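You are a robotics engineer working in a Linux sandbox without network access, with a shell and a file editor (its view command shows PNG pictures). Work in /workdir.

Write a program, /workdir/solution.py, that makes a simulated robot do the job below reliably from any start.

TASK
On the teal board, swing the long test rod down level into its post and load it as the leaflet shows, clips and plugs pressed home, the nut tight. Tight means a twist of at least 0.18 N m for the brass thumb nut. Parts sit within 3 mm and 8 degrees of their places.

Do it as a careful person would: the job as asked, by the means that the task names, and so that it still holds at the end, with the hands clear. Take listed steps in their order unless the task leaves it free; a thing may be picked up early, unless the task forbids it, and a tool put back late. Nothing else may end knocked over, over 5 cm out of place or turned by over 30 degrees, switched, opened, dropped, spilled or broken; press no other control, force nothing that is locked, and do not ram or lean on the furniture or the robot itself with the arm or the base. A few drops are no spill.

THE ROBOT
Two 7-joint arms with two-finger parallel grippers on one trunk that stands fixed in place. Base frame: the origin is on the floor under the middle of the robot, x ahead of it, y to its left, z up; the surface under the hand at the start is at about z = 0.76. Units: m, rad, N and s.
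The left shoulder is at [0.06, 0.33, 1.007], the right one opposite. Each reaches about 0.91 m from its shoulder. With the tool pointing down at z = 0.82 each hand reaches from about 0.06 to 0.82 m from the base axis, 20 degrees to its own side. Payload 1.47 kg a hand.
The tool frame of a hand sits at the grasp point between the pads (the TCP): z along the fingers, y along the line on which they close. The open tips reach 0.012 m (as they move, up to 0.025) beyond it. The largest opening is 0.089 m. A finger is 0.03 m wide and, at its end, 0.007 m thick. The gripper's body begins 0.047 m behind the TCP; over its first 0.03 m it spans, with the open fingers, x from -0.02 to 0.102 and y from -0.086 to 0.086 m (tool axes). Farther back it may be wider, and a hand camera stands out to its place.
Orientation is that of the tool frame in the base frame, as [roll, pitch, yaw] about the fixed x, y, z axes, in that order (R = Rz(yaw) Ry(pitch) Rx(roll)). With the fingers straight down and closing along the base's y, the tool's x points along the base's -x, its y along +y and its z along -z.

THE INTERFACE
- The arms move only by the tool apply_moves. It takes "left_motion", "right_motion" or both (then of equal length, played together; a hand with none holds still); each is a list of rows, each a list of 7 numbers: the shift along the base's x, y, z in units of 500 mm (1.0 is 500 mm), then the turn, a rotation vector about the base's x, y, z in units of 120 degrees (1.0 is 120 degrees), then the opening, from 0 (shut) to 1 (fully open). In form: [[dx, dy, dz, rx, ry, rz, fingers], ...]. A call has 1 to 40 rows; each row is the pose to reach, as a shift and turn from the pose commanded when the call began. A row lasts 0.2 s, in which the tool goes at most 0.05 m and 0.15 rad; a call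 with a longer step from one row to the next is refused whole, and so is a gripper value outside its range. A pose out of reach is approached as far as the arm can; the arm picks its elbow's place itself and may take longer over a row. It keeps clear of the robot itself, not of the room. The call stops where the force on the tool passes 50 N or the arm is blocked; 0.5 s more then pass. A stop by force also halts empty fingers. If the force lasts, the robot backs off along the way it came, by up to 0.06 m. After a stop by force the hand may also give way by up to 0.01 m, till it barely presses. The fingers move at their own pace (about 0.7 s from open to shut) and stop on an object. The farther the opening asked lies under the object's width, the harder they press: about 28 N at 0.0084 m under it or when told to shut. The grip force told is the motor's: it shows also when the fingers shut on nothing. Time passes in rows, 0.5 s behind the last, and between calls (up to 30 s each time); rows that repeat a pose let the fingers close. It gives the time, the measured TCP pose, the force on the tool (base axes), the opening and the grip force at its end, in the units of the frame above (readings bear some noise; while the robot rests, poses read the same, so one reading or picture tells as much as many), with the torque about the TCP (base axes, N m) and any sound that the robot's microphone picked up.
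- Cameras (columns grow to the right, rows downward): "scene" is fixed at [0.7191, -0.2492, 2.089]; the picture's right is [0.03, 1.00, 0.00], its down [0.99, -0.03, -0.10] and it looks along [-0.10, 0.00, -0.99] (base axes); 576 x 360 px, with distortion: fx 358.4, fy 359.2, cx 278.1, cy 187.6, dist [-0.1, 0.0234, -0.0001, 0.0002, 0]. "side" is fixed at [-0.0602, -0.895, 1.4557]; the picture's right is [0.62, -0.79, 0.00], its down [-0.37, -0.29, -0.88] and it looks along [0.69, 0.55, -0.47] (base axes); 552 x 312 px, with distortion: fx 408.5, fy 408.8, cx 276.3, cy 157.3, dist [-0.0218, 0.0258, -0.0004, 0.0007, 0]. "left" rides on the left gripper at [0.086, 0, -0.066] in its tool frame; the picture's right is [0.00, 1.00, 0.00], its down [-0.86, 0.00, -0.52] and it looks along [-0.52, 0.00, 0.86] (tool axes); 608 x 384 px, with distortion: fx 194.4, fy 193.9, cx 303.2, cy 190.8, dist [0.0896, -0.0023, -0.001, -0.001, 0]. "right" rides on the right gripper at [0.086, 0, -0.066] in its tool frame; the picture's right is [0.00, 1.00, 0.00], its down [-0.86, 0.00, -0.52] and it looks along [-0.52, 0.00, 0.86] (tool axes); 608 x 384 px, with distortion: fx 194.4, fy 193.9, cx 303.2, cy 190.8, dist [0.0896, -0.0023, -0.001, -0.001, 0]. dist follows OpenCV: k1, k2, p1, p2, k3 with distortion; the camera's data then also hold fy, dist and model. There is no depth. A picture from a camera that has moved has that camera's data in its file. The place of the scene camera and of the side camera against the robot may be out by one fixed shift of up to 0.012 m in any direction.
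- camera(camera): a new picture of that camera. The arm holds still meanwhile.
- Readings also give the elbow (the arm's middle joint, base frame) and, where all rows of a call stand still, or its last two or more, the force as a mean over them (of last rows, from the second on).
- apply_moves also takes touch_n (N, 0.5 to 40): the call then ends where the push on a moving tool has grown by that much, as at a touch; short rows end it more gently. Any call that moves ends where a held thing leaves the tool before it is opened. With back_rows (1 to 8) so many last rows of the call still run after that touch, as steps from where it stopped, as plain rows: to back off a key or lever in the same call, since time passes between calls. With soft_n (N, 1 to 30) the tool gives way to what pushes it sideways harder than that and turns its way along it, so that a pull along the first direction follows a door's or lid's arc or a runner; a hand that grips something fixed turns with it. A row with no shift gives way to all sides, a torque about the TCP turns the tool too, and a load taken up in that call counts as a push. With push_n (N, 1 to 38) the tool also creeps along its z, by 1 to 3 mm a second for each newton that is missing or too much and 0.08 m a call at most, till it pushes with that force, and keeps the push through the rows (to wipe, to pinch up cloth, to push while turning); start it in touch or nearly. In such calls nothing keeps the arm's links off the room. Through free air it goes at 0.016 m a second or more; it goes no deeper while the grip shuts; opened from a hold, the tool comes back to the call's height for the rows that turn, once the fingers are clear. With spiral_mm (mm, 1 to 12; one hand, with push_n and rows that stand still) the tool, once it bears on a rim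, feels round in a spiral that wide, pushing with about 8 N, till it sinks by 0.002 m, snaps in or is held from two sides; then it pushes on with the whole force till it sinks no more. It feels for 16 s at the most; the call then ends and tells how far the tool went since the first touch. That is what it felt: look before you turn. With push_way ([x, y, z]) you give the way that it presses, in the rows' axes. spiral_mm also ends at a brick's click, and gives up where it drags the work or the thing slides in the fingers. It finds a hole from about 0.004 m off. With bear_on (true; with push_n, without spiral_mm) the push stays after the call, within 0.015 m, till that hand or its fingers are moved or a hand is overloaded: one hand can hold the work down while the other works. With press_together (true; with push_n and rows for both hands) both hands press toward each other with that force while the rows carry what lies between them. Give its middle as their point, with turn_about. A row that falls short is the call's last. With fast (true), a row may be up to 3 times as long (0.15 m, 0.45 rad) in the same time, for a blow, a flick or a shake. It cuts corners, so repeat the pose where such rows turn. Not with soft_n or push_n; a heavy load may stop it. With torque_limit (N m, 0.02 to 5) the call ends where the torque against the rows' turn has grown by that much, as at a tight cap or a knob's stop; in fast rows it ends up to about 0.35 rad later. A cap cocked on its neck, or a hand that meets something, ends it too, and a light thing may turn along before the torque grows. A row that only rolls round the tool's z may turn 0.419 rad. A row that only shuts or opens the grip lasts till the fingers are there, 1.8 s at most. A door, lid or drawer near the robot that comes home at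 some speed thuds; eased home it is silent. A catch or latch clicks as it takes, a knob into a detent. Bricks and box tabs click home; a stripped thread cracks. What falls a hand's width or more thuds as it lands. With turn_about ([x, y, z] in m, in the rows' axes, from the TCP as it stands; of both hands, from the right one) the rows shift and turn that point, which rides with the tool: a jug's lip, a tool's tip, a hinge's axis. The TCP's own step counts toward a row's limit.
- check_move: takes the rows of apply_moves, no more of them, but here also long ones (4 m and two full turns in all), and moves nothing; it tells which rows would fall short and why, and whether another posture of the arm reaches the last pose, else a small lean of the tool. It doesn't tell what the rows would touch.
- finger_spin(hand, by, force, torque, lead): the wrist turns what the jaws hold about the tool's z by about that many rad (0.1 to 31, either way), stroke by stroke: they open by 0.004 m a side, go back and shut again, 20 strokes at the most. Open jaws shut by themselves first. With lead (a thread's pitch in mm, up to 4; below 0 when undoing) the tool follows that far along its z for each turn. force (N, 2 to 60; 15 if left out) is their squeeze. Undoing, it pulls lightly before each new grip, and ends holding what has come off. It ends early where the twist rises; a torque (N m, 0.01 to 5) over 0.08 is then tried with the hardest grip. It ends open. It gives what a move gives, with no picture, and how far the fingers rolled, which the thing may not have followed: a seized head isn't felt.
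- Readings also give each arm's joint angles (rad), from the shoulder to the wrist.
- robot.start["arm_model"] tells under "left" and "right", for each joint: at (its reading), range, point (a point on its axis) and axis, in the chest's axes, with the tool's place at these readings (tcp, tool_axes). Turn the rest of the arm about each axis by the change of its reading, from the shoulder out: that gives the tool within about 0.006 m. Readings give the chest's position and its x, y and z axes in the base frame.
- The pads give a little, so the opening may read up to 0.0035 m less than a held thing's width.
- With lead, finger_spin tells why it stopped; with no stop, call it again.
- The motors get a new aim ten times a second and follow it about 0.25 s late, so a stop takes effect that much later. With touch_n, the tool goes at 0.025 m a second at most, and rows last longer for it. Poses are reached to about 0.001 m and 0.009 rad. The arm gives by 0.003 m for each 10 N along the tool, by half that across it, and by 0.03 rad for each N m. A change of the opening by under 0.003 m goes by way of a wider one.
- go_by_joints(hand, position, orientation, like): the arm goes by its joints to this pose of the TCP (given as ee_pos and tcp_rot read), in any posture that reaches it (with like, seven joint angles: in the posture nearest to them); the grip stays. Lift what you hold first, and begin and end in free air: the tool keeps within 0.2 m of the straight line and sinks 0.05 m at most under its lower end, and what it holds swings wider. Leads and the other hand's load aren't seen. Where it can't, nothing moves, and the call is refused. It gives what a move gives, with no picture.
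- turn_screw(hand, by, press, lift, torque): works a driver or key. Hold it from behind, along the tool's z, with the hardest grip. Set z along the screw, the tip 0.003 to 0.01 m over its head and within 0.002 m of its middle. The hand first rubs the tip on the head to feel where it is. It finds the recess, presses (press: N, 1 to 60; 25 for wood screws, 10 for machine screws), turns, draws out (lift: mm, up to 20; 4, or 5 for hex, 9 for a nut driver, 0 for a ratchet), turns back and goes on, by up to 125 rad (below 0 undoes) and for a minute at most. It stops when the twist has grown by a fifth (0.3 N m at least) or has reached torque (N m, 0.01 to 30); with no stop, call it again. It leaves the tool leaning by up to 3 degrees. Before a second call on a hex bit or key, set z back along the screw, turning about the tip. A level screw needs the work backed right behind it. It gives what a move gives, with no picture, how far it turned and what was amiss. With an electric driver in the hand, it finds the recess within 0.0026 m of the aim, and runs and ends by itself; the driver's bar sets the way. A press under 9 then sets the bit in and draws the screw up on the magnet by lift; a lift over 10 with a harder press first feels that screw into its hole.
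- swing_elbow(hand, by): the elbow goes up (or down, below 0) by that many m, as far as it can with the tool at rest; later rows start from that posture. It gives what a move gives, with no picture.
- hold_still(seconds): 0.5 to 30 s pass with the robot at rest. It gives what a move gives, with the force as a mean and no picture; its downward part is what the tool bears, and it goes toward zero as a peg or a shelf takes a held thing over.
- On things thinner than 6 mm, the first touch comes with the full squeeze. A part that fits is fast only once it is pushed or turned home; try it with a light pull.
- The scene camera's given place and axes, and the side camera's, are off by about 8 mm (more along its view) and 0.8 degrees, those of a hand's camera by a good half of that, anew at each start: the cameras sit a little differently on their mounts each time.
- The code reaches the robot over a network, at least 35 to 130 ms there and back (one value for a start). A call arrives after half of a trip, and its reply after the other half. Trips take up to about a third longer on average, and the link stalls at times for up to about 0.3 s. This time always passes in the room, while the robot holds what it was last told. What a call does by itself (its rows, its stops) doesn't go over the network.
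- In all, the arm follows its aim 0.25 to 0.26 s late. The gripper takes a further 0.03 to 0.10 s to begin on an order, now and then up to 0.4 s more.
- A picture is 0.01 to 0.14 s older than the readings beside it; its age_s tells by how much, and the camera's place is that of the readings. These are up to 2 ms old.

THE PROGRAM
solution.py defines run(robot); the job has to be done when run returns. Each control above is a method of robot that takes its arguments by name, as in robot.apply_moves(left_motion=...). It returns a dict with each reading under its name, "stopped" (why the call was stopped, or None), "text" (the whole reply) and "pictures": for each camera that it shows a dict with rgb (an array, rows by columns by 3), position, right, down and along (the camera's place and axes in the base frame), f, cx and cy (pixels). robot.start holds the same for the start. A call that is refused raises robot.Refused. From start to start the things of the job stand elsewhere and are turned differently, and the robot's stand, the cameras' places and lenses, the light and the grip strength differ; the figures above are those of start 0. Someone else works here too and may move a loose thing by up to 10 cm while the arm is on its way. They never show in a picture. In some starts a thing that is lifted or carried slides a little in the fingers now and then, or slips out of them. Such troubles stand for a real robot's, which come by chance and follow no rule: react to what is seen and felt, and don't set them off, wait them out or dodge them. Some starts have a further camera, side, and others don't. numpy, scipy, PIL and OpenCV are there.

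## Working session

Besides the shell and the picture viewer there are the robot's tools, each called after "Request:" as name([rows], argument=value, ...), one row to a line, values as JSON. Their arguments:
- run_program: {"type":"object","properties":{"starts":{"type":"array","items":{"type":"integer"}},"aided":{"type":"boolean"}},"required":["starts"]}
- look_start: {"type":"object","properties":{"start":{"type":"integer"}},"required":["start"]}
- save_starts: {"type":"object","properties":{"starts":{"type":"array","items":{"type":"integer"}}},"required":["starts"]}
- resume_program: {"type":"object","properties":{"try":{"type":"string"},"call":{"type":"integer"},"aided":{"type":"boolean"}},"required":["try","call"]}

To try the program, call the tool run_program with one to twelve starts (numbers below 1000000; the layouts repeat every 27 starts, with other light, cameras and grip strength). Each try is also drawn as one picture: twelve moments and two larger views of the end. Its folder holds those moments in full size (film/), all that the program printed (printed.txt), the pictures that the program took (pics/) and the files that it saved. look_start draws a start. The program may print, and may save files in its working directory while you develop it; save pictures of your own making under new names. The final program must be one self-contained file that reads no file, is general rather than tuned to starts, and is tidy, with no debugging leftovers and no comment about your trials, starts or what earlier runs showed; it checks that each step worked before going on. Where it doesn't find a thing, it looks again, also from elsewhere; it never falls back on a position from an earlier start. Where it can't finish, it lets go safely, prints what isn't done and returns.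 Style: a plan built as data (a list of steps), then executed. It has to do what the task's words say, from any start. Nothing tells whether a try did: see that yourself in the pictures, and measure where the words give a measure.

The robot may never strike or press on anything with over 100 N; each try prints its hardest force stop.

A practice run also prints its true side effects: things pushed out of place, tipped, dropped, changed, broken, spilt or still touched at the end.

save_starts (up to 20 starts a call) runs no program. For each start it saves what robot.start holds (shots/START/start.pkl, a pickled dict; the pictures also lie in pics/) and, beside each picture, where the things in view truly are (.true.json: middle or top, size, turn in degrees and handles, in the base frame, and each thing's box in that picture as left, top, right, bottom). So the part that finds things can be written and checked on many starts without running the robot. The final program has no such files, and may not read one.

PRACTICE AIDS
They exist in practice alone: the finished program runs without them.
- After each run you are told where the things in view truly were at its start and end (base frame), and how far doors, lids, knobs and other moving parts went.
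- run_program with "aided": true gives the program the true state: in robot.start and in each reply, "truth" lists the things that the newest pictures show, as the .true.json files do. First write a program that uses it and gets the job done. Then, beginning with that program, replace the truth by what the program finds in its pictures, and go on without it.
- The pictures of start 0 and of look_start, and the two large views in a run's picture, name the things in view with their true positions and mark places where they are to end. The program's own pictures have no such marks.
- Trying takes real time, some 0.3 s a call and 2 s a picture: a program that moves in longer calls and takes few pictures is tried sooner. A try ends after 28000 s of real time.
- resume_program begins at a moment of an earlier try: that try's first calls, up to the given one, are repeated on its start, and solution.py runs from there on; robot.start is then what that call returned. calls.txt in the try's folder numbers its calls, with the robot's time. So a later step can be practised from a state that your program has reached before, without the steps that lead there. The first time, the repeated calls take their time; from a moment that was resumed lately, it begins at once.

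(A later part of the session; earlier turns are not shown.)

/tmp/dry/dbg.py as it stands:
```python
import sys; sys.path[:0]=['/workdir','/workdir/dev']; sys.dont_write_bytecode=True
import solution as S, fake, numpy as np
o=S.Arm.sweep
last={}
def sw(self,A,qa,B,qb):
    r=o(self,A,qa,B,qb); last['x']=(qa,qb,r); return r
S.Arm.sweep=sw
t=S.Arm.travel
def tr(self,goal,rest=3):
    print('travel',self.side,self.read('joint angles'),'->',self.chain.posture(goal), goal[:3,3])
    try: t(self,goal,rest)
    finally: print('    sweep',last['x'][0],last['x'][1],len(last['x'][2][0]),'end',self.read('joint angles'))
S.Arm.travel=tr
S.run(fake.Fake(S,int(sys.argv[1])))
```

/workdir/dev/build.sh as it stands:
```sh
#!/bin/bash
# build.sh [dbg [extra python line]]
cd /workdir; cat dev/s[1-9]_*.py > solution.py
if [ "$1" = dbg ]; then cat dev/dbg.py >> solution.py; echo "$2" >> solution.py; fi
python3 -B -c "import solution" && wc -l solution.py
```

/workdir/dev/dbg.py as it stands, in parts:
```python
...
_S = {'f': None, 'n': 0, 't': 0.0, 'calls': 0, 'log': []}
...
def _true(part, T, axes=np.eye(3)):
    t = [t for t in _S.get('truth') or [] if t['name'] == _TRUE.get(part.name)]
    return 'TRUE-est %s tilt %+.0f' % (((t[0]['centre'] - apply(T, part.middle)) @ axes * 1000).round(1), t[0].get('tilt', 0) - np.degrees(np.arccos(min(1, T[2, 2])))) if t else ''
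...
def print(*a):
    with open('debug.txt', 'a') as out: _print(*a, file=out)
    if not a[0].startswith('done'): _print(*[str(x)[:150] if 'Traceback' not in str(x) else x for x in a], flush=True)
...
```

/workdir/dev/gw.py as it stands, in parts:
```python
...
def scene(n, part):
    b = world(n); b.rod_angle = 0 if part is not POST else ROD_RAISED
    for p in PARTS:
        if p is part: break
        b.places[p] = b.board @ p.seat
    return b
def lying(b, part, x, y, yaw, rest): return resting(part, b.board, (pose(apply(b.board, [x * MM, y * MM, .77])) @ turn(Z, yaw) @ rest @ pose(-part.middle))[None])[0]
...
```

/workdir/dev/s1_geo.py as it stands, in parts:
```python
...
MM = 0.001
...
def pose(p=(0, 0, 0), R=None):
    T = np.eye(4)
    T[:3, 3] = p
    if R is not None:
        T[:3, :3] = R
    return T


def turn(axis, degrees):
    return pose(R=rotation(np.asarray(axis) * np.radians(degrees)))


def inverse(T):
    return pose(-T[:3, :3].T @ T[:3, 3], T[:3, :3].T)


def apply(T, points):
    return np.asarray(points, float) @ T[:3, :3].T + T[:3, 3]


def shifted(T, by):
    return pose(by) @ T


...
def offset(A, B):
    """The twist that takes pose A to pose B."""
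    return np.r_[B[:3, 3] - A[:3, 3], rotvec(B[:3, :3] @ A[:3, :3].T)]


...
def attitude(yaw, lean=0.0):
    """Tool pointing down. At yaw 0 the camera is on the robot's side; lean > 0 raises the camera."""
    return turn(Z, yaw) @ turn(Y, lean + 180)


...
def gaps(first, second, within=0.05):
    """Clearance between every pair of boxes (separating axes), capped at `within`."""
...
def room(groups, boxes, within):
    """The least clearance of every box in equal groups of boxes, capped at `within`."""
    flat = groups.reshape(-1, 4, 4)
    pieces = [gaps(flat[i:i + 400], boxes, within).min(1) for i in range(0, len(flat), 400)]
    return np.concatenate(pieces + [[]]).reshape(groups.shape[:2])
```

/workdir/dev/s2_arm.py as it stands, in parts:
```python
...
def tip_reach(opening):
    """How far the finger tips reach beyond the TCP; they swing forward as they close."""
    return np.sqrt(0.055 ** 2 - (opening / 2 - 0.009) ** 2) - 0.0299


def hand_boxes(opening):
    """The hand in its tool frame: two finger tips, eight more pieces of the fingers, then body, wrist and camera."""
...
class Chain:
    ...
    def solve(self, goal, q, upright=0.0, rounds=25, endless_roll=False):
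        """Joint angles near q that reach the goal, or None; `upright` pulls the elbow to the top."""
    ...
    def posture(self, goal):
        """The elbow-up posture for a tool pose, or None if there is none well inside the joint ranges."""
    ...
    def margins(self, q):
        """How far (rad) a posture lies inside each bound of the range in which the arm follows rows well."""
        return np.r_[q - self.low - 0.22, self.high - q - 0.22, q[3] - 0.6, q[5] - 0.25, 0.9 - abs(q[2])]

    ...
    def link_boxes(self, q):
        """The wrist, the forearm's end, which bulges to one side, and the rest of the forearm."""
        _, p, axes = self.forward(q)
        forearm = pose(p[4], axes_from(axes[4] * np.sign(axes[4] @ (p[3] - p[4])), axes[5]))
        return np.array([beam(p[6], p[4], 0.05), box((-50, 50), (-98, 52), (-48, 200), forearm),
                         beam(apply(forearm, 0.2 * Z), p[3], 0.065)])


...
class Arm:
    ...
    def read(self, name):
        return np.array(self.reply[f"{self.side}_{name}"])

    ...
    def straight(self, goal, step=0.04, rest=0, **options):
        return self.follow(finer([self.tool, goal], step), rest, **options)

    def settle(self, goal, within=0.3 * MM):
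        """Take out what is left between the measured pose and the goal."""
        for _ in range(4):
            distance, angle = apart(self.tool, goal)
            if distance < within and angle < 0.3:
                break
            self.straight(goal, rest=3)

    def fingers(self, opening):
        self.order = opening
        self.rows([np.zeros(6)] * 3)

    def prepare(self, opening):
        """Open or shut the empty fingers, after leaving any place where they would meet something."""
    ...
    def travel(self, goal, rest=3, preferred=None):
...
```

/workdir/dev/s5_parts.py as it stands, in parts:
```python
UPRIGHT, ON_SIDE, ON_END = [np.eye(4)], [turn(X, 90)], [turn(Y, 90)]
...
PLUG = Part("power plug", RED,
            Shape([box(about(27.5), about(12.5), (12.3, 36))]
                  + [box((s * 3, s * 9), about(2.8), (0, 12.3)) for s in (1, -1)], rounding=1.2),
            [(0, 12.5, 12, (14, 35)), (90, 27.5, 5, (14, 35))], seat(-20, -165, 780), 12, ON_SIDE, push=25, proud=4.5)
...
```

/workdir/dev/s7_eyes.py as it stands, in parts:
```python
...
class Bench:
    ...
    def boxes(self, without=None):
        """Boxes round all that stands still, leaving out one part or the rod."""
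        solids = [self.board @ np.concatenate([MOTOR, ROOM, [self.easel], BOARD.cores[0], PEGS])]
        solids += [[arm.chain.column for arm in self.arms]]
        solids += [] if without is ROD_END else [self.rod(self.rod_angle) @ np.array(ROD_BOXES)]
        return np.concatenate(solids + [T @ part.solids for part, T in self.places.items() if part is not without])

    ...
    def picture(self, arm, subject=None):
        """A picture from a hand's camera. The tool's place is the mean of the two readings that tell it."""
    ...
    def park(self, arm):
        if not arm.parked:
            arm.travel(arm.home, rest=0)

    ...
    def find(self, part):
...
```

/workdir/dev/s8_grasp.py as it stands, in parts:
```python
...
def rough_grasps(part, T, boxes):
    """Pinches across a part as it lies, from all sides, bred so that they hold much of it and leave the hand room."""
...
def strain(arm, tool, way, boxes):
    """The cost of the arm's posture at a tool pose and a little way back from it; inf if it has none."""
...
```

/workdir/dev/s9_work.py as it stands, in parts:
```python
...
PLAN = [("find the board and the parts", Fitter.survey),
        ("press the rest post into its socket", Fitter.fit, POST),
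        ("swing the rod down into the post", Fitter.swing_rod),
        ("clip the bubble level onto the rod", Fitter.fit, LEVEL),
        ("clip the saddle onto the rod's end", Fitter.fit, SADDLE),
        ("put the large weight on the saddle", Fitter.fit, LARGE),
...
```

View /workdir/view/a.png

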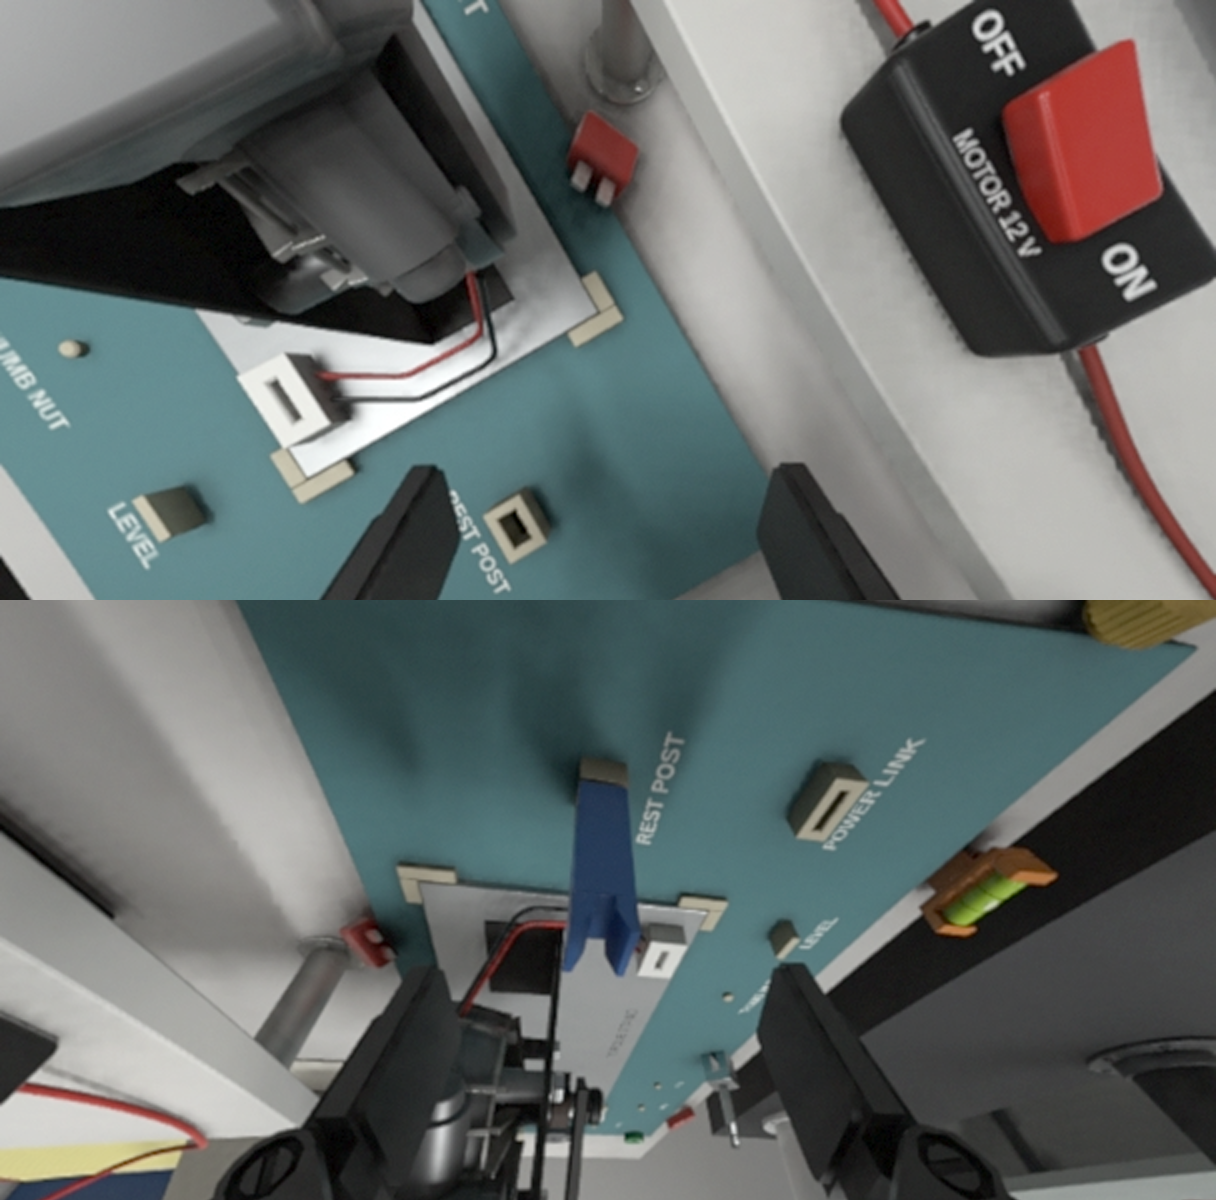

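```bash
cd /workdir; head -12 dev/data.py; grep -n "def rake_strokes" -A48 dev/rake_s8_grasp.txt; cat dev/g25.py; cat dev/g24.py | head -30
```

```text
exec(open('/workdir/dev/tools.py').read())
NAMES = {'forked rest post': POST, 'clip-on bubble level': LEVEL, 'weight saddle': SADDLE, 'large test weight': LARGE, 'medium test weight': MEDIUM,
         'small test weight': SMALL, 'brass thumb nut': NUT, 'power link plug': PLUG}
TRUE = {v: k for k, v in NAMES.items()}
np.set_printoptions(precision=2, suppress=True, linewidth=200)
def dataset(n):
    f = sorted(glob.glob(f'/workdir/runs/*_start{n}/data.pk'))[-1]
    d = pickle.load(open(f, 'rb')); pics = []
    for e in d['log']:
        p = Picture(e['pic'], e['carrier'], (lambda m: lambda: m)(d['mounts'][e['side']]))
        p.name, p.side, p.truth, p.e = e['name'], e['side'], e['truth'], e; pics.append(p)
    d['pics'] = pics
95:def rake_strokes(frame, boxes):
96-    """Strokes of the post's foot along RAKE_WAY in a frame, and on from there, as (grasp, tool poses); the longest first."""
97-    width, wanted = POST.holds[0][1] * MM, np.r_[ROOM_WANTED, np.full(len(POST.solids), 1.5 * MM)]
98-    low, high = [0, -85, -80, -45, -0.002, -0.003, 0.01], [360, 85, 80, 45, 0.002, 0.002, 0.1]
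99-
100-    def stroke(yaw, lean, roll, crook, aside, height, beyond):
101-        grasp = pose(0.072 * Z) @ attitude(0, crook) @ pose((0.003 - tip_reach(width)) * Z)
102-        post = attitude(yaw, lean) @ turn(X, roll) @ inverse(grasp)
103-        post[:3, 3] = aside, 0, height
104-        way = apply(frame, np.r_[RAKE_WAY, RAKE_WAY[-1] - np.outer([0.5, 1], [0.1, 1, 0]) * beyond])
105-        return Grasp(grasp, width, 0, None), np.array([shifted(post @ grasp, point) for point in way])
106-
107-    def rate(trials):
108-        trials[:, 3:] = np.clip(trials[:, 3:], low[3:], high[3:])
109-        holds, tools = map(np.array, zip(*itertools.starmap(stroke, trials)))
110-        mine = np.array([np.r_[hand_boxes(width), inverse(grasp.tool) @ POST.solids] for grasp in holds])
111-        spare = room((tools[:, :, None] @ mine[:, None]).reshape(-1, len(wanted), 4, 4), boxes, 0.006) - wanted
112-        lack = np.maximum(0, -spare.reshape(len(trials), -1).min(1))
113-        return zip(10 * lack + 0.01 * (lack > 0) - trials[:, 6], trials)
114-
115-    for cost, trial in breed(rate, low, high, [4, 4, 4, 4, 0.001, 0.001, 0.003]):
116-        if cost == -trial[6]:
117-            yield stroke(*trial)
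118-
119-
120-def plan_rake(arms, start, frame, boxes):
121-    """The carry that takes the post from its pose and back, and its poses in the longest stroke that this arm can make."""
122-    for (grasp, tools), arm, T in itertools.product(rake_strokes(frame, boxes), arms, alike(POST, start)):
123-        if all(strain(arm, tool, -tool[:3, 2], boxes) < np.inf for tool in tools):
124-            carry = plan_carry([arm], POST, T, [T], boxes, 9.0, [grasp])
125-            if carry:
126-                return carry, tools @ inverse(grasp.tool)
127-    raise Trouble("there is no room to rake")
128-
129-
130-def rod_grips(angle):
131-    """Tool poses in the rod's frame that keep clear of its cross pins, each with the angle down to which it can be held."""
132-    def grip(along, yaw, lean):
133-        back = tip_reach(ROD_WIDTH) + 0.008 * abs(np.sin(np.radians(lean)))
134-        return pose([0, along * MM, -0.006]) @ attitude(yaw, lean) @ pose([0, 0, -back])
135-    leans = range(-54, 55, 18) if angle > 2 * OVER_POST else ()
136-    return [(grip(241, yaw, 0), 0) for yaw in (-90, 90)] + [(grip(207, yaw, lean), OVER_POST) for yaw in (-90, 90) for lean in leans]
137-
138-
139-def lean_cost(rise):
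140-    """The cost of a tool's lean, from the upward part of its z axis."""
141-    return (np.degrees(np.arccos(np.clip(-rise, -1, 1))) / 45) ** 2
142-
143-
exec(open('/workdir/dev/gw.py').read())
b = scene(57, POST); P = b.places[PLUG]; b.places.pop(POST); boxes = b.boxes(PLUG); bulk = apply(P, PLUG.bulk)
old = breed
def breed(*a):
    r = old(*a)
    for c, t in r[:8]: print('%.1f' % (c * 1000), np.round(t[:4]), np.round(np.array(t[4:]) * 1000, 1))
    globals()['R'] = r
    return r
print(list(rake_strokes(bulk, -Y, boxes)))
for c, t in R[:4]:
    yaw, lean, roll, crook, aside, height, beyond = t; width = .0176; way = -Y
    grasp = pose(0.072 * Z) @ attitude(0, crook) @ pose((0.003 - tip_reach(width)) * Z)
    post = attitude(yaw, lean) @ turn(X, roll) @ inverse(grasp); post[:3, 3] = bulk + aside * np.cross(way, Z) + height * Z
    for s in np.r_[[0.03 * Z - 0.12 * way], np.outer(np.linspace(-0.08, beyond, 6), way)]:
        p = shifted(post, s); D = gaps(np.r_[p @ grasp @ hand_boxes(width), p @ POST.solids], boxes, .02); sp = D.min(1) - np.r_[ROOM_WANTED, [.002] * 4]
        print('   ', s.round(3), [(int(k), int(D[k].argmin()), round(float(sp[k]) * 1000, 1)) for k in np.argsort(sp)[:3]])
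for k in range(14, 26): print(k, (inverse(b.board) @ boxes[k])[:3, 3].round(3), np.abs(boxes[k][:3, :3]).sum(1).round(3))
exec(open('/workdir/dev/gw.py').read())
b = scene(57, POST); P = b.places[PLUG]; b.places.pop(POST); boxes = b.boxes(PLUG); bulk = apply(P, PLUG.bulk)
cases = {'0': [(4, 110, 35), (6, 60, 10), (15, 26, -4), (8, 13, -1), (-4, -9, 3)], '1': [(4, 110, 35), (6, 60, 10), (12, 26, -2), (8, 13, -1), (-4, -9, 3)]}
for k in sys.argv[1]:
    RAKE_WAY = np.array(cases[k]) * MM; t0 = time.time(); S = list(rake_strokes(pose(bulk), boxes)); print('case', k, '%.0fs' % (time.time() - t0), len(S))
    for g, tools in S[:6]:
        post = tools[-1] @ inverse(g.tool)
        print('  ', (apply(inverse(b.board), (tools[2] @ inverse(g.tool))[:3, 3]) * 1000).round(), (apply(inverse(b.board), post[:3, 3]) * 1000).round(), post[:3, 2].round(2), post[:3, 0].round(2), tools[3][:3, 2].round(2), [a.side[0] for a in b.arms if all(strain(a, t, -t[:3, 2], boxes) < np.inf for t in tools[[0, 3, -1]])], flush=True)
```

```bash
cd /workdir; cat > dev/g30.py <<'E'
exec(open('/workdir/dev/gw.py').read())
b = scene(57, PLUG); T0 = b.places[PLUG]; boxes = b.boxes(PLUG); B = b.board
print('plug', (inverse(B) @ T0).round(3), apply(inverse(B) @ T0, PLUG.bulk))
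for k, X_ in enumerate(boxes[:48]):
    c = (inverse(B) @ X_)[:3, 3] * 1000; e = np.abs(X_[:3, :3]).sum(1) * 1000
    if c[0] + e[0] > 50 and c[1] - e[1] < 60 and c[1] + e[1] > -330: print(k, (c - e).round(), (c + e).round())
for x, y in [(154, -168), (157, -190), (157, -215), (157, -250), (135, -165), (135, -180), (125, -150), (135, -115), (130, -95)]:
    line = ''
    for yaw in (0, 124, 180):
        T = lying(b, PLUG, x, y, yaw, ON_SIDE[0]); t0 = time.time(); G = rough_grasps(PLUG, T, boxes)
        line += ' | yaw %d z %.0f: %d' % (yaw, apply(T, PLUG.middle)[2] * 1000, len(G))
    print(x, y, line, flush=True)
E
timeout 500 python3 dev/g30.py
```

```text
plug [[-0.49  0.62  0.61  0.13]
 [ 0.75 -0.05  0.66 -0.15]
 [ 0.44  0.78 -0.45  0.79]
 [ 0.    0.    0.    1.  ]] [ 0.15 -0.14  0.78]
0 [  27. -172.  778.] [ 66. -93. 912.]
2 [ -12. -192.  778.] [  75. -160.  785.]
3 [  42. -183.  852.] [108. -26. 995.]
4 [  58. -200.  845.] [  92. -155.  888.]
5 [  34. -180.  838.] [100. -90. 876.]
6 [  34. -180.  812.] [100. -90. 902.]
7 [  34. -154.  812.] [ 100. -116.  902.]
8 [  34. -180.  812.] [100. -90. 902.]
9 [ -176. -1200.   660.] [701. 560. 760.]
11 [ 155. -620.  836.] [600. -70. 858.]
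12 [ 171. -110.  760.] [193. -88. 836.]
13 [ 163. -118.  760.] [201. -80. 766.]
14 [ 205. -620.  760.] [600. -70. 836.]
16 [ 175. -270.  858.] [ 212. -190.  888.]
17 [ 186. -420.  858.] [200. -60. 868.]
18 [ 225. -620.  858.] [600. -70. 920.]
19 [192. -75. 845.] [310. -12. 890.]
20 [ 270. -160.  858.] [400.  10. 972.]
22 [-140. -330.  760.] [140. 330. 772.]
23 [ -40. -195.  772.] [110. 195. 778.]
34 [ 111. -196.  772.] [ 119. -178.  777.]
35 [  93. -204.  772.] [ 119. -196.  777.]
154 -168  | yaw 0 z 766: 0 | yaw 124 z 773: 0 | yaw 180 z 766: 0
157 -190  | yaw 0 z 766: 0 | yaw 124 z 773: 0 | yaw 180 z 766: 0
157 -215  | yaw 0 z 766: 0 | yaw 124 z 773: 36 | yaw 180 z 766: 0
157 -250  | yaw 0 z 766: 34 | yaw 124 z 773: 356 | yaw 180 z 766: 18
135 -165  | yaw 0 z 778: 0 | yaw 124 z 778: 0 | yaw 180 z 778: 0
135 -180  | yaw 0 z 778: 0 | yaw 124 z 778: 0 | yaw 180 z 778: 0
125 -150  | yaw 0 z 778: 0 | yaw 124 z 779: 0 | yaw 180 z 778: 0
135 -115  | yaw 0 z 778: 0 | yaw 124 z 778: 0 | yaw 180 z 778: 0
130 -95  | yaw 0 z 778: 60 | yaw 124 z 778: 0 | yaw 180 z 778: 112
```

```bash
cd /workdir; cat > dev/g31.py <<'E'
exec(open('/workdir/dev/gw.py').read())
b = scene(57, PLUG); T = b.places[PLUG]; boxes = b.boxes(PLUG); B = b.board; part = PLUG
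cube = np.array(list(itertools.product(np.linspace(-1, 1, 7), repeat=3)))
bulk = apply(T, part.bulk); points = np.concatenate([apply(T @ S, cube) for S in part.solids]) - bulk
mode = sys.argv[1]; need = float(sys.argv[2]) * MM; play = float(sys.argv[3]) * MM
def pinch(yaw, lean, roll, across, tip):
    R = attitude(yaw, lean) @ turn(X, roll)
    x, y, z = (points @ R[:3, :3] - [across, 0, tip]).T
    swept = (np.abs(x) < 0.0165) & (z < MM); depth = np.minimum(0.0155 - np.abs(x), -z).max()
    if not swept.any() or depth < need: return None
    width = np.ptp(y[swept])
    return shifted(R, bulk) @ pose([across, y[swept].min() + width / 2, tip - tip_reach(width)]), width
def rate(trials):
    out = []
    for t in trials:
        g = pinch(*t)
        if g is None: continue
        M, w = g
        D = np.minimum(room((M @ hand_boxes(w))[None], boxes, .012), room((M @ hand_boxes(w + 2 * play))[None], boxes, .012))[0]
        out.append((-D.min() - .1 * np.minimum(D, .006).mean(), tuple(t), D.min()))
    return out
rng = np.random.default_rng(0); best = {}
trials = rng.uniform([0, -85, -85, -0.035, -0.03], [360, 85, 85, 0.035, 0.014], (14000, 5))
for spread in np.geomspace(2, 0.2, 22):
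    for r in rate(trials):
        side = (r[1][0] % 360 // 45, r[1][1] // 60, r[1][2] // 60); best[side] = min(best.get(side, (np.inf,)), r)
    parents = np.repeat([r[1] for r in sorted(best.values())[:20]], 40, axis=0)
    trials = parents + spread * rng.normal(0, [5, 5, 5, 0.002, 0.002], parents.shape)
for c, t, s in sorted(best.values())[:8]:
    M, w = pinch(*t); g = gaps(M @ hand_boxes(w + 2 * play), boxes, .012); lim = [(int(i), int(j)) for i, j in zip(*np.nonzero(g < s + .0015))]
    print('%.1f' % (s * 1000), np.round(t[:3]), 'w%.0f' % (w * 1000), 'tip', (apply(inverse(B) @ M, tip_reach(w) * Z) * 1000).round(), 'z', M[:3, 2], 'x', M[:3, 0], [a.side for a in b.arms if strain(a, M, -M[:3, 2], boxes) < 9], lim)
E
(timeout 550 python3 dev/g31.py a 4 2.5 > /tmp/o1 2>&1 &) ; timeout 550 python3 dev/g31.py a 1 1 > /tmp/o2 2>&1; sleep 5; cat /tmp/o1 /tmp/o2; sed -n 60,138p dev/s1_geo.py
```

```text
1.9 [94. 69.  3.] w15 tip [ 145. -126.  789.] z [ 0.12 -0.93 -0.36] x [ 0.02 -0.36  0.93] [] [(0, 22), (5, 12), (10, 11), (10, 19), (14, 22), (14, 23)]
1.6 [83. 68. 12.] w14 tip [ 145. -126.  789.] z [ 0.11 -0.93 -0.36] x [-0.04 -0.37  0.93] [] [(0, 22), (5, 12), (10, 11), (14, 22), (15, 3)]
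1.2 [99. 69. -2.] w15 tip [ 145. -126.  788.] z [ 0.11 -0.93 -0.36] x [ 0.05 -0.36  0.93] [] [(0, 22), (5, 12), (10, 11), (10, 19), (14, 22), (14, 23)]
0.4 [135.  61. -31.] w15 tip [ 146. -124.  784.] z [ 0.17 -0.89 -0.42] x [ 0.35 -0.34  0.87] [] [(0, 22), (3, 12), (5, 12), (11, 19), (14, 23)]
0.3 [137.  60. -33.] w17 tip [ 145. -125.  783.] z [ 0.16 -0.89 -0.43] x [ 0.37 -0.34  0.86] [] [(0, 22), (3, 12), (5, 12), (8, 8), (14, 23)]
0.2 [131.  60. -26.] w17 tip [ 146. -125.  784.] z [ 0.17 -0.88 -0.45] x [ 0.33 -0.38  0.87] [] [(0, 22), (3, 12), (5, 12), (8, 8), (10, 5), (10, 11)]
-1.4 [258.  69. -11.] w15 tip [ 133. -150.  788.] z [ 0.39  0.85 -0.35] x [0.08 0.35 0.93] ['right'] [(3, 23), (9, 0), (10, 5), (10, 6), (10, 11), (14, 22)]
-1.9 [283.  72. -33.] w8 tip [ 129. -140.  799.] z [ 0.35  0.9  -0.26] x [-0.07  0.3   0.95] [] [(3, 6), (8, 11), (9, 0), (14, 22)]
3.0 [90. 68.  8.] w7 tip [ 147. -124.  790.] z [ 0.15 -0.92 -0.37] x [ 0.   -0.38  0.93] [] [(0, 22), (10, 11), (10, 19), (14, 23), (15, 3)]
2.8 [89. 68.  9.] w5 tip [ 147. -123.  790.] z [ 0.15 -0.92 -0.37] x [-0.   -0.38  0.93] [] [(0, 22), (10, 11), (10, 19), (14, 22), (14, 23), (15, 3)]
1.9 [129.  66. -26.] w8 tip [ 149. -124.  791.] z [ 0.18 -0.91 -0.37] x [ 0.26 -0.32  0.91] [] [(3, 12), (5, 12), (10, 19), (11, 19), (13, 67), (13, 68), (14, 23)]
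1.5 [265.  67. -20.] w7 tip [ 135. -154.  789.] z [ 0.42  0.83 -0.36] x [0.03 0.39 0.92] [] [(1, 22), (3, 23), (9, 0), (10, 5), (10, 6), (10, 11), (14, 22), (15, 3)]
1.1 [136.  66. -32.] w10 tip [ 149. -125.  792.] z [ 0.18 -0.92 -0.35] x [ 0.3  -0.29  0.91] [] [(3, 12), (5, 12), (11, 19), (13, 67), (13, 68), (14, 22), (14, 23)]
0.5 [135.  60. -31.] w17 tip [ 146. -125.  784.] z [ 0.16 -0.89 -0.43] x [ 0.36 -0.36  0.86] [] [(0, 22), (3, 12), (5, 12), (8, 8), (10, 11), (11, 19)]
0.4 [134.  60. -30.] w17 tip [ 146. -125.  784.] z [ 0.16 -0.89 -0.43] x [ 0.35 -0.36  0.87] [] [(0, 22), (3, 12), (5, 12), (8, 8), (10, 11), (11, 19)]
0.3 [332.  30. -61.] w4 tip [ 119. -141.  795.] z [ 0.19  0.89 -0.42] x [-0.76  0.4   0.5 ] ['right'] [(9, 22), (10, 4), (10, 11), (11, 11), (15, 0), (15, 3)]
def shifted(T, by):
    return pose(by) @ T


def nudged(T, twist):
    """T moved by twist[:3] and turned about its own origin by twist[3:], in the parent's axes."""
    return pose(T[:3, 3] + twist[:3], rotation(twist[3:]) @ T[:3, :3])


def offset(A, B):
    """The twist that takes pose A to pose B."""
    return np.r_[B[:3, 3] - A[:3, 3], rotvec(B[:3, :3] @ A[:3, :3].T)]


def apart(A, B):
    """Distance (m) and angle (degrees) between two poses."""
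    d = offset(A, B)
    return np.linalg.norm(d[:3]), np.degrees(np.linalg.norm(d[3:]))


def finer(path, step):
    """A path with poses put in between, so that none is more than a step (m) or 0.13 rad from the next."""
    out = list(path[:1])
    for A, B in zip(path, path[1:]):
        d = offset(A, B)
        count = int(max(np.linalg.norm(d[:3]) / step, np.linalg.norm(d[3:]) / 0.13) - 0.01) + 1
        out += [nudged(A, d * i / count) for i in range(1, count + 1)]
    return out


def axes_from(z, y):
    z = unit(z)
    y = unit(y - z * (z @ y))
    return np.column_stack([np.cross(y, z), y, z])


def attitude(yaw, lean=0.0):
    """Tool pointing down. At yaw 0 the camera is on the robot's side; lean > 0 raises the camera."""
    return turn(Z, yaw) @ turn(Y, lean + 180)


def box(x, y, z, frame=None):
    """A box given by its extents in mm, as a matrix that maps the unit cube onto it."""
    lo, hi = np.sort(np.array([x, y, z], float) * MM).T
    B = pose((lo + hi) / 2, np.diag((hi - lo) / 2))
    return B if frame is None else frame @ B


def beam(a, b, half):
    along = unit(b - a)
    R = axes_from(along, Y if abs(along[1]) < 0.9 else X)
    return pose((a + b) / 2, R * [half, half, np.linalg.norm(b - a) / 2])


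def gaps(first, second, within=0.05):
    """Clearance between every pair of boxes (separating axes), capped at `within`."""
    first, second = np.asarray(first), np.asarray(second)
    out = np.full((len(first), len(second)), within)
    middles, halves = ([B[:, :3, 3] for B in (first, second)], [np.abs(B[:, :3, :3]).sum(-1) for B in (first, second)])
    near = np.ones(out.shape, bool)
    for k in range(3):
        near &= np.abs(middles[0][:, k, None] - middles[1][:, k]) - halves[0][:, k, None] - halves[1][:, k] < within
    i, j = np.nonzero(near)
    if len(i):
        a, b = first[i, :3, :3].swapaxes(1, 2), second[j, :3, :3].swapaxes(1, 2)
        ua, ub = unit(a), unit(b)
        lines = np.concatenate([ua, ub, np.cross(ua[:, :, None], ub[:, None]).reshape(-1, 9, 3)], 1)
        lines /= np.maximum(np.linalg.norm(lines, axis=2, keepdims=True), 1e-6)
        spread = np.abs(lines @ np.concatenate([a, b], 1).swapaxes(1, 2)).sum(2)
        gap = np.abs(lines @ (middles[0][i] - middles[1][j])[..., None])[..., 0] - spread
        out[i, j] = np.minimum(np.where(spread > 1e-5, gap, -1).max(1), within)
    return out


def room(groups, boxes, within):
    """The least clearance of every box in equal groups of boxes, capped at `within`."""
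    flat = groups.reshape(-1, 4, 4)
    pieces = [gaps(flat[i:i + 400], boxes, within).min(1) for i in range(0, len(flat), 400)]
    return np.concatenate(pieces + [[]]).reshape(groups.shape[:2])
```

```bash
cd /workdir; cat > dev/g32.py <<'E'
import sys; sys.argv = ['', 'a', '4', '2.5']
exec(open('/workdir/dev/g31.py').read().split("rng = np.random")[0])
def full(t):
    return t
for base in ([94, 69, 3], [258, 69, -11]):
    rng = np.random.default_rng(0)
    r = min(rate(np.c_[np.tile(base, (1500, 1)), rng.uniform([-.035, -.03], [.035, .014], (1500, 2))]))
    for k in range(8): r = min([r] + rate(np.array(r[1]) + rng.normal(0, [1, 1, 1, .0005, .0005], (150, 5))))
    M, w = pinch(*r[1]); print(np.round(r[1], 4), r[2], w, 'wrist', (apply(inverse(B) @ M, -.247 * Z) * 1000).round())
    for a in b.arms:
        q = a.chain.posture(M)
        if q is None:
            wrist = M[:3, 3] - 0.247 * M[:3, 2] - a.chain.points[0]
            q0 = np.array([np.arctan2(wrist[1], wrist[0]) * a.chain.axes[0, 2], -0.1, 0, 2.0, 0, 1.0, 0]); q = a.chain.solve(M, q0, .5, 60, True)
            print(a.side, 'no posture', q, q is not None and a.chain.margins(q))
        if q is not None:
            g = gaps(a.chain.link_boxes(q), boxes); print(a.side, q, [(int(i), int(j), round(g[i, j] * 1000)) for i, j in zip(*np.nonzero(g < .012))])
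    for back in (0, .01, .02, .035, .05, .08):
        g = gaps(M @ pose([0, 0, -back]) @ hand_boxes(w + .005), boxes); print('  ', back, [(int(i), int(j), round(g[i, j] * 1000, 1)) for i, j in zip(*np.nonzero(g < .003))])
print(len(boxes)); 
for k in (21, 67, 68): c = (inverse(B) @ boxes[k])[:3, 3] * 1000; e = np.abs(boxes[k][:3, :3]).sum(1) * 1000; print(k, c - e, c + e)
E
timeout 550 python3 dev/g32.py 2>&1 | sed 's/np.float64//g'; grep -n "def boxes" -A22 dev/s7_eyes.py
```

```text
[95.65 68.69  1.34  0.01 -0.01] 0.001762187361537583 0.014915033493222634 wrist [114. 126. 887.]
left [ 0.34  0.78  0.12  1.75  1.77  0.89 -2.52] [(0, 66, 2), (0, 67, 2), (0, 69, 11), (0, 70, 2), (0, 71, 2), (0, 72, 9), (0, 73, 11), (0, 74, 6), (0, 75, 6), (0, 76, 12), (1, 61, 9), (1, 62, 7), (1, 63, 7), (1, 64, 8), (1, 66, 6), (1, 67, 6), (1, 68, 12), (1, 70, 5), (1, 71, 5), (1, 72, 8), (1, 73, 10), (1, 74, 4), (1, 75, 4), (1, 76, 6), (1, 77, 4), (1, 78, -2), (1, 79, -1), (1, 80, 0), (1, 81, 12), (1, 82, 8), (1, 83, 8), (1, 84, 9)]
right [ 0.82  1.3  -0.08  0.79 -0.82  1.88  2.32] [(0, 52, 8), (0, 58, 11), (0, 65, 3), (0, 66, -8), (0, 67, -8), (0, 68, 3), (0, 69, 2), (0, 70, -3), (0, 71, -3), (0, 72, 5), (0, 73, 8), (0, 74, 8), (0, 75, 8), (1, 61, -6), (1, 62, -7), (1, 63, -7), (1, 64, -6), (1, 65, 6), (1, 66, -1), (1, 67, -1), (1, 68, 2), (1, 69, 2), (1, 70, -4), (1, 71, -4), (1, 72, -1), (1, 73, -3), (1, 74, -7), (1, 75, -7), (1, 76, -5), (1, 77, -11), (1, 78, -15), (1, 79, -15), (1, 80, -13), (1, 81, -2), (1, 82, -4), (1, 83, -4), (1, 84, -3)]
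   0 [(0, 22, (1.8)), (5, 12, (1.8)), (10, 11, (1.9)), (10, 19, (1.9)), (14, 22, (2.2)), (14, 23, (2.0))]
   0.01 [(10, 19, (2.5)), (14, 23, (2.0))]
   0.02 []
   0.035 []
   0.05 []
   0.08 []
[260.2   69.1  -13.64   0.01  -0.02] -0.0007395959197181862 0.014301067769247132 wrist [  28. -382.  884.]
left no posture None False
right [ 0.08  0.52 -0.08  2.23  1.85  1.11 -2.82] []
   0 [(1, 22, (1.6)), (1, 23, (1.9)), (3, 23, (-0.7)), (8, 11, (2.7)), (9, 0, (-0.7)), (10, 5, (0.4)), (10, 6, (0.5)), (10, 11, (-0.7)), (14, 22, (0.1))]
   0.01 [(1, 23, (1.1)), (3, 23, (2.7)), (8, 11, (2.1))]
   0.02 [(1, 23, (2.5)), (8, 11, (2.1))]
   0.035 [(8, 11, (2.1))]
   0.05 []
   0.08 []
89
21 [174.52  79.69 708.36] [ 444.18  519.45 1027.59]
67 [ -5.23 134.06 874.  ] [ 45.23 155.94 886.  ]
68 [ -5.56 119.45 874.  ] [ 45.56 170.55 886.  ]
91:    def boxes(self, without=None):
92-        """Boxes round all that stands still, leaving out one part or the rod."""
93-        solids = [self.board @ np.concatenate([MOTOR, ROOM, [self.easel], BOARD.cores[0], PEGS])]
94-        solids += [[arm.chain.column for arm in self.arms]]
95-        solids += [] if without is ROD_END else [self.rod(self.rod_angle) @ np.array(ROD_BOXES)]
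96-        return np.concatenate(solids + [T @ part.solids for part, T in self.places.items() if part is not without])
97-
98-    def obstacles(self, arm):
99-        return np.concatenate([self.boxes(), self.other(arm).body()])
100-
101-    def furnish(self, picture, subject=None):
102-        picture.furnish(np.concatenate([picture.hand, self.boxes(subject)]), [(BOARD, self.board), (RISER_LEG, self.board)])
103-
104-    def picture(self, arm, subject=None):
105-        """A picture from a hand's camera. The tool's place is the mean of the two readings that tell it."""
106-        data = self.robot.camera(camera=arm.side)["pictures"][arm.side]
107-        told = pose(data["position"], axes_from(data["along"], np.array(data["down"]))) @ inverse(CAMERA_MOUNT)
108-        tool = nudged(told, offset(told, arm.tool) / 2)
109-        picture = Picture(data, tool, lambda: self.mounts[arm])
110-        picture.arm, picture.hand = arm, tool @ hand_boxes(arm.opening)[:11]
111-        if self.board is None:
112-            picture.furnish(picture.hand, [])
113-        else:
```

```bash
cd /workdir
cat > dev/ex7.py <<'E'
def trial(f):
    part = PLUG; T = f.find(part); boxes = f.boxes(part); B = f.board; arm = f.right
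    print('plug', (inverse(B) @ T).round(3), _true(part, T))
    cube = np.array(list(itertools.product(np.linspace(-1, 1, 7), repeat=3)))
    bulk = apply(T, part.bulk); points = np.concatenate([apply(T @ S, cube) for S in part.solids]) - bulk
    need, play = NEED * MM, 2.5 * MM
    def pinch(yaw, lean, roll, across, tip):
        R = attitude(yaw, lean) @ turn(X, roll)
        x, y, z = (points @ R[:3, :3] - [across, 0, tip]).T
        swept = (np.abs(x) < 0.0165) & (z < 6 * MM); depth = np.minimum(0.0155 - np.abs(x), -z).max()
        if not swept.any() or depth < need: return None
        width = np.ptp(y[swept])
        return shifted(R, bulk) @ pose([across, y[swept].min() + width / 2, tip - tip_reach(width)]), width
    def rate(trials):
        out = []
        for t in trials:
            g = pinch(*t)
            if g is None: continue
            M, w = g
            D = np.minimum(room((M @ hand_boxes(w))[None], boxes, .012), room((M @ hand_boxes(w + 2 * play))[None], boxes, .012))[0]
            D[:6] -= .001
            out.append((-D.min() - .1 * np.minimum(D, .006).mean(), tuple(t), D.min()))
        return out
    rng = np.random.default_rng(0)
    r = min(rate(np.c_[np.tile([260, 69, -13], (1500, 1)), rng.uniform([-.035, -.03], [.035, .014], (1500, 2))]))
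    for k in range(14): r = min([r] + rate(np.array(r[1]) + rng.normal(0, [1, 1, 1, .0005, .0005], (150, 5)) * (2 if k < 7 else 1)))
    M, w = pinch(*r[1]); g = gaps(M @ hand_boxes(w + 2 * play), boxes)
    print('pose', np.round(r[1], 3), round(r[2] * 1000, 1), w, [(int(i), int(j), round(float(g[i, j]) * 1000, 1)) for i, j in zip(*np.nonzero(g < .002))])
    f.park(f.left); arm.prepare(w + 2 * play); arm.travel(M @ pose([0, 0, -0.05])); arm.settle(M @ pose([0, 0, -0.05])); f.picture(arm, part)
    for z in (-0.015, -0.004, 0.0, 0.003, 0.006):
        s = arm.straight(M @ pose([0, 0, z]), step=.003, rest=3, touch_n=3)
        print('at', z, (offset(M, arm.tool)[:3] @ M[:3, :3] * 1000).round(1), arm.read('wrist_force'), arm.read('ft_torque'), s and s[:40])
        if s: break
    f.picture(arm, part); arm.fingers(0); print('shut', arm.opening, arm.read('wrist_force')); f.picture(arm, part)
    s = arm.straight(arm.tool @ pose([0, 0, -0.06]), step=.004, rest=2, touch_n=8); f.picture(arm, part)
    print('back', arm.opening, arm.read('wrist_force'), s, [t['centre'] for t in _S['truth'] if 'plug' in t['name']])
NEED = 4
PLAN[:] = [PLAN[0], ('trial', trial)]
TRIES = 1
E
dev/build.sh dbg "$(cat dev/ex7.py)"
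```

```text
2245 solution.py
```

Request:
run_program(starts=[246], aided=true)

```text
start 246: the program ran to its end; ended at 198 s after 55 calls; force stops 0; side effects: none; picture: runs/032_start246/film.png
truly, at the start (base frame, m): large test weight middle [0.451, 0.316, 0.778], turned -99.0 degrees; medium test weight middle [0.292, 0.244, 0.772], turned 30.0 degrees; small test weight middle [0.335, 0.333, 0.777], turned -71.0 degrees; forked rest post middle [0.475, -0.24, 0.814], turned -90.0 degrees; weight saddle middle [0.319, 0.037, 0.807], turned 128.0 degrees; brass thumb nut middle [0.334, -0.319, 0.772], turned 179.0 degrees; clip-on bubble level middle [0.287, -0.213, 0.774], turned 90.0 degrees; power link plug middle [0.587, -0.12, 0.779], turned 124.0 degrees; long test rod middle [0.465, -0.03, 0.977], turned to 54.8 degrees (shut 0.0, open 55.0); torque stand middle [0.48, 0.02, 0.882], turned -90.0 degrees; torque test kit board middle [0.445, 0.02, 0.775], turned -90.0 degrees; red motor switch middle [0.638, -0.211, 0.878], turned to 12.0 degrees (shut -12.0, open 12.0); red battery lead middle [0.693, -0.05, 0.88]; black switch box middle [0.638, -0.21, 0.865], turned -90.0 degrees; red crocodile clip middle [0.759, -0.078, 0.963], turned -85.0 degrees; torque test leaflet middle [0.732, 0.321, 0.893], turned -94.0 degrees
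truly, at the end (base frame, m): large test weight middle [0.451, 0.316, 0.778], turned -99.0 degrees; medium test weight middle [0.292, 0.244, 0.772], turned 30.0 degrees; small test weight middle [0.335, 0.333, 0.777], turned -71.0 degrees; forked rest post middle [0.475, -0.24, 0.814], turned -90.0 degrees; weight saddle middle [0.319, 0.037, 0.807], turned 128.0 degrees; brass thumb nut middle [0.334, -0.319, 0.772], turned 179.0 degrees; clip-on bubble level middle [0.287, -0.213, 0.774], turned 90.0 degrees; power link plug middle [0.587, -0.12, 0.779], turned 124.0 degrees
truly, parts that move: long test rod turns from 0 (shut) to 55 (open) degrees: 54.8 at the start, 54.8 to 54.8 on the way, 54.8 at the end; red motor switch turns from -12 (shut) to 12 (open) degrees: 12 at the start, 12 to 12 on the way, 12 at the end; yellow pointer turns from 0 (shut) to 140 (open) degrees: 97 at the start, 97 to 97 on the way, 97 at the end
plug [[-0.52  0.6   0.61  0.13]
 [ 0.75 -0.02  0.66 -0.15]
 [ 0.41  0.8  -0.44  0.79]
 [ 0.    0.    0.    1.  ]] TRUE-est [ 0.7 -0.4  0.4] tilt +1
pose [247.56  69.62   1.41   0.    -0.  ] -8.4 0.03444244771294827 [(1, 22, -5.8), (3, 22, -1.7), (3, 23, -7.3), (5, 23, 1.4), (9, 0, -8.4), (10, 2, -0.0), (10, 5, 0.4), (10, 6, -3.5), (10, 11, -8.4), (11, 11, -8.1), 
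trouble (trial): no free way for the right hand
NOT DONE: trial
plug [[-0.52  0.6   0.61  0.13]
 [ 0.76 -0.01  0.65 -0.15]
 [ 0.4   0.8  -0.45  0.79]
 [ 0.    0.    0.    1.  ]] TRUE-est [ 0.4 -0.3  0.1] tilt +0
pose [255.68  70.58  -7.26   0.    -0.01] -8.6 0.0315032929726238 [(1, 22, -5.1), (1, 23, 1.2), (3, 22, -1.4), (3, 23, -7.4), (5, 23, 1.0), (7, 2, -0.3), (9, 0, -7.5), (10, 2, 0.1), (10, 6, 1.6), (10, 11, -8.6), (11,
trouble (trial): no free way for the right hand
```

```bash
cd /workdir; sed -i 's/(z < 6 \* MM)/(z < 1 * MM)/; s/for z in (-0.015, -0.004, 0.0, 0.003, 0.006)/for z in (-0.015, -0.004, 0.0, 0.0015)/; s/^PLAN\[:\] = .*/PLAN[:] = [PLAN[0], ("trial", trial), ("end", lambda f: 0)]/' dev/ex7.py; dev/build.sh dbg "$(cat dev/ex7.py)"
```

```text
2245 solution.py
```

Request:
run_program(starts=[246], aided=true)

```text
start 246: the program ran to its end; ended at 120 s after 38 calls; force stops 0; side effects: none; picture: runs/033_start246/film.png
truly, at the start (base frame, m): large test weight middle [0.451, 0.316, 0.778], turned -99.0 degrees; medium test weight middle [0.292, 0.244, 0.772], turned 30.0 degrees; small test weight middle [0.335, 0.333, 0.777], turned -71.0 degrees; forked rest post middle [0.475, -0.24, 0.814], turned -90.0 degrees; weight saddle middle [0.319, 0.037, 0.807], turned 128.0 degrees; brass thumb nut middle [0.334, -0.319, 0.772], turned 179.0 degrees; clip-on bubble level middle [0.287, -0.213, 0.774], turned 90.0 degrees; power link plug middle [0.587, -0.12, 0.779], turned 124.0 degrees; long test rod middle [0.465, -0.03, 0.977], turned to 54.8 degrees (shut 0.0, open 55.0); torque stand middle [0.48, 0.02, 0.882], turned -90.0 degrees; torque test kit board middle [0.445, 0.02, 0.775], turned -90.0 degrees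; red motor switch middle [0.638, -0.211, 0.878], turned to 12.0 degrees (shut -12.0, open 12.0); red battery lead middle [0.693, -0.05, 0.88]; black switch box middle [0.638, -0.21, 0.865], turned -90.0 degrees; red crocodile clip middle [0.759, -0.078, 0.963], turned -85.0 degrees; torque test leaflet middle [0.732, 0.321, 0.893], turned -94.0 degrees
truly, at the end (base frame, m): large test weight middle [0.451, 0.316, 0.778], turned -99.0 degrees; medium test weight middle [0.292, 0.244, 0.772], turned 30.0 degrees; small test weight middle [0.335, 0.333, 0.777], turned -71.0 degrees; forked rest post middle [0.475, -0.24, 0.814], turned -90.0 degrees; weight saddle middle [0.319, 0.037, 0.807], turned 128.0 degrees; brass thumb nut middle [0.334, -0.319, 0.772], turned 179.0 degrees; clip-on bubble level middle [0.287, -0.213, 0.774], turned 90.0 degrees; power link plug middle [0.587, -0.12, 0.779], turned 124.0 degrees; torque test kit board middle [0.445, 0.02, 0.775], turned -90.0 degrees; torque stand middle [0.48, 0.02, 0.882], turned -90.0 degrees; long test rod middle [0.465, -0.03, 0.977], turned to 54.8 degrees (shut 0.0, open 55.0); red battery lead middle [0.693, -0.05, 0.88]; black switch box middle [0.638, -0.21, 0.865], turned -90.0 degrees; red motor switch middle [0.638, -0.211, 0.878], turned to 12.0 degrees (shut -12.0, open 12.0); red crocodile clip middle [0.759, -0.078, 0.963], turned -85.0 degrees; torque test leaflet middle [0.732, 0.321, 0.893], turned -94.0 degrees
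truly, parts that move: long test rod turns from 0 (shut) to 55 (open) degrees: 54.8 at the start, 54.8 to 54.8 on the way, 54.8 at the end; red motor switch turns from -12 (shut) to 12 (open) degrees: 12 at the start, 12 to 12 on the way, 12 at the end; yellow pointer turns from 0 (shut) to 140 (open) degrees: 97 at the start, 97 to 97 on the way, 97 at the end
plug [[-0.53  0.59  0.61  0.13]
 [ 0.73 -0.04  0.68 -0.15]
 [ 0.42  0.81 -0.41  0.79]
 [ 0.    0.    0.    1.  ]] TRUE-est [ 0.7 -0.5  0.4] tilt +2
pose [249.68  70.04   0.26   0.    -0.  ] -8.4 0.031742865353767774 [(1, 22, -5.8), (3, 22, -1.7), (3, 23, -7.4), (5, 23, 1.2), (9, 0, -7.8), (10, 2, -0.6), (10, 5, 1.5), (10, 6, -2.0), (10, 11, -8.4), (11, 11, -7.6), 
trouble (trial): no free way for the right hand
NOT DONE: trial
```

```bash
cd /workdir; sed -i 's/^PLAN\[:\] = .*/PLAN[:] = [PLAN[0], PLAN[1], ("trial", trial), ("end", lambda f: 0)]/' dev/ex7.py; dev/build.sh dbg "$(cat dev/ex7.py)"; grep pose runs/033_start246/debug.txt
```

```text
2245 solution.py
pose [249.68  70.04   0.26   0.    -0.  ] -8.4 0.031742865353767774 [(1, 22, -5.8), (3, 22, -1.7), (3, 23, -7.4), (5, 23, 1.2), (9, 0, -7.8), (10, 2, -0.6), (10, 5, 1.5), (10, 6, -2.0), (10, 11, -8.4), (11, 11, -7.6), (11, 50, -1.8), (11, 52, -1.7), (12, 50, 1.3), (12, 52, -1.7), (14, 22, -8.3), (15, 3, -1.5)]
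```

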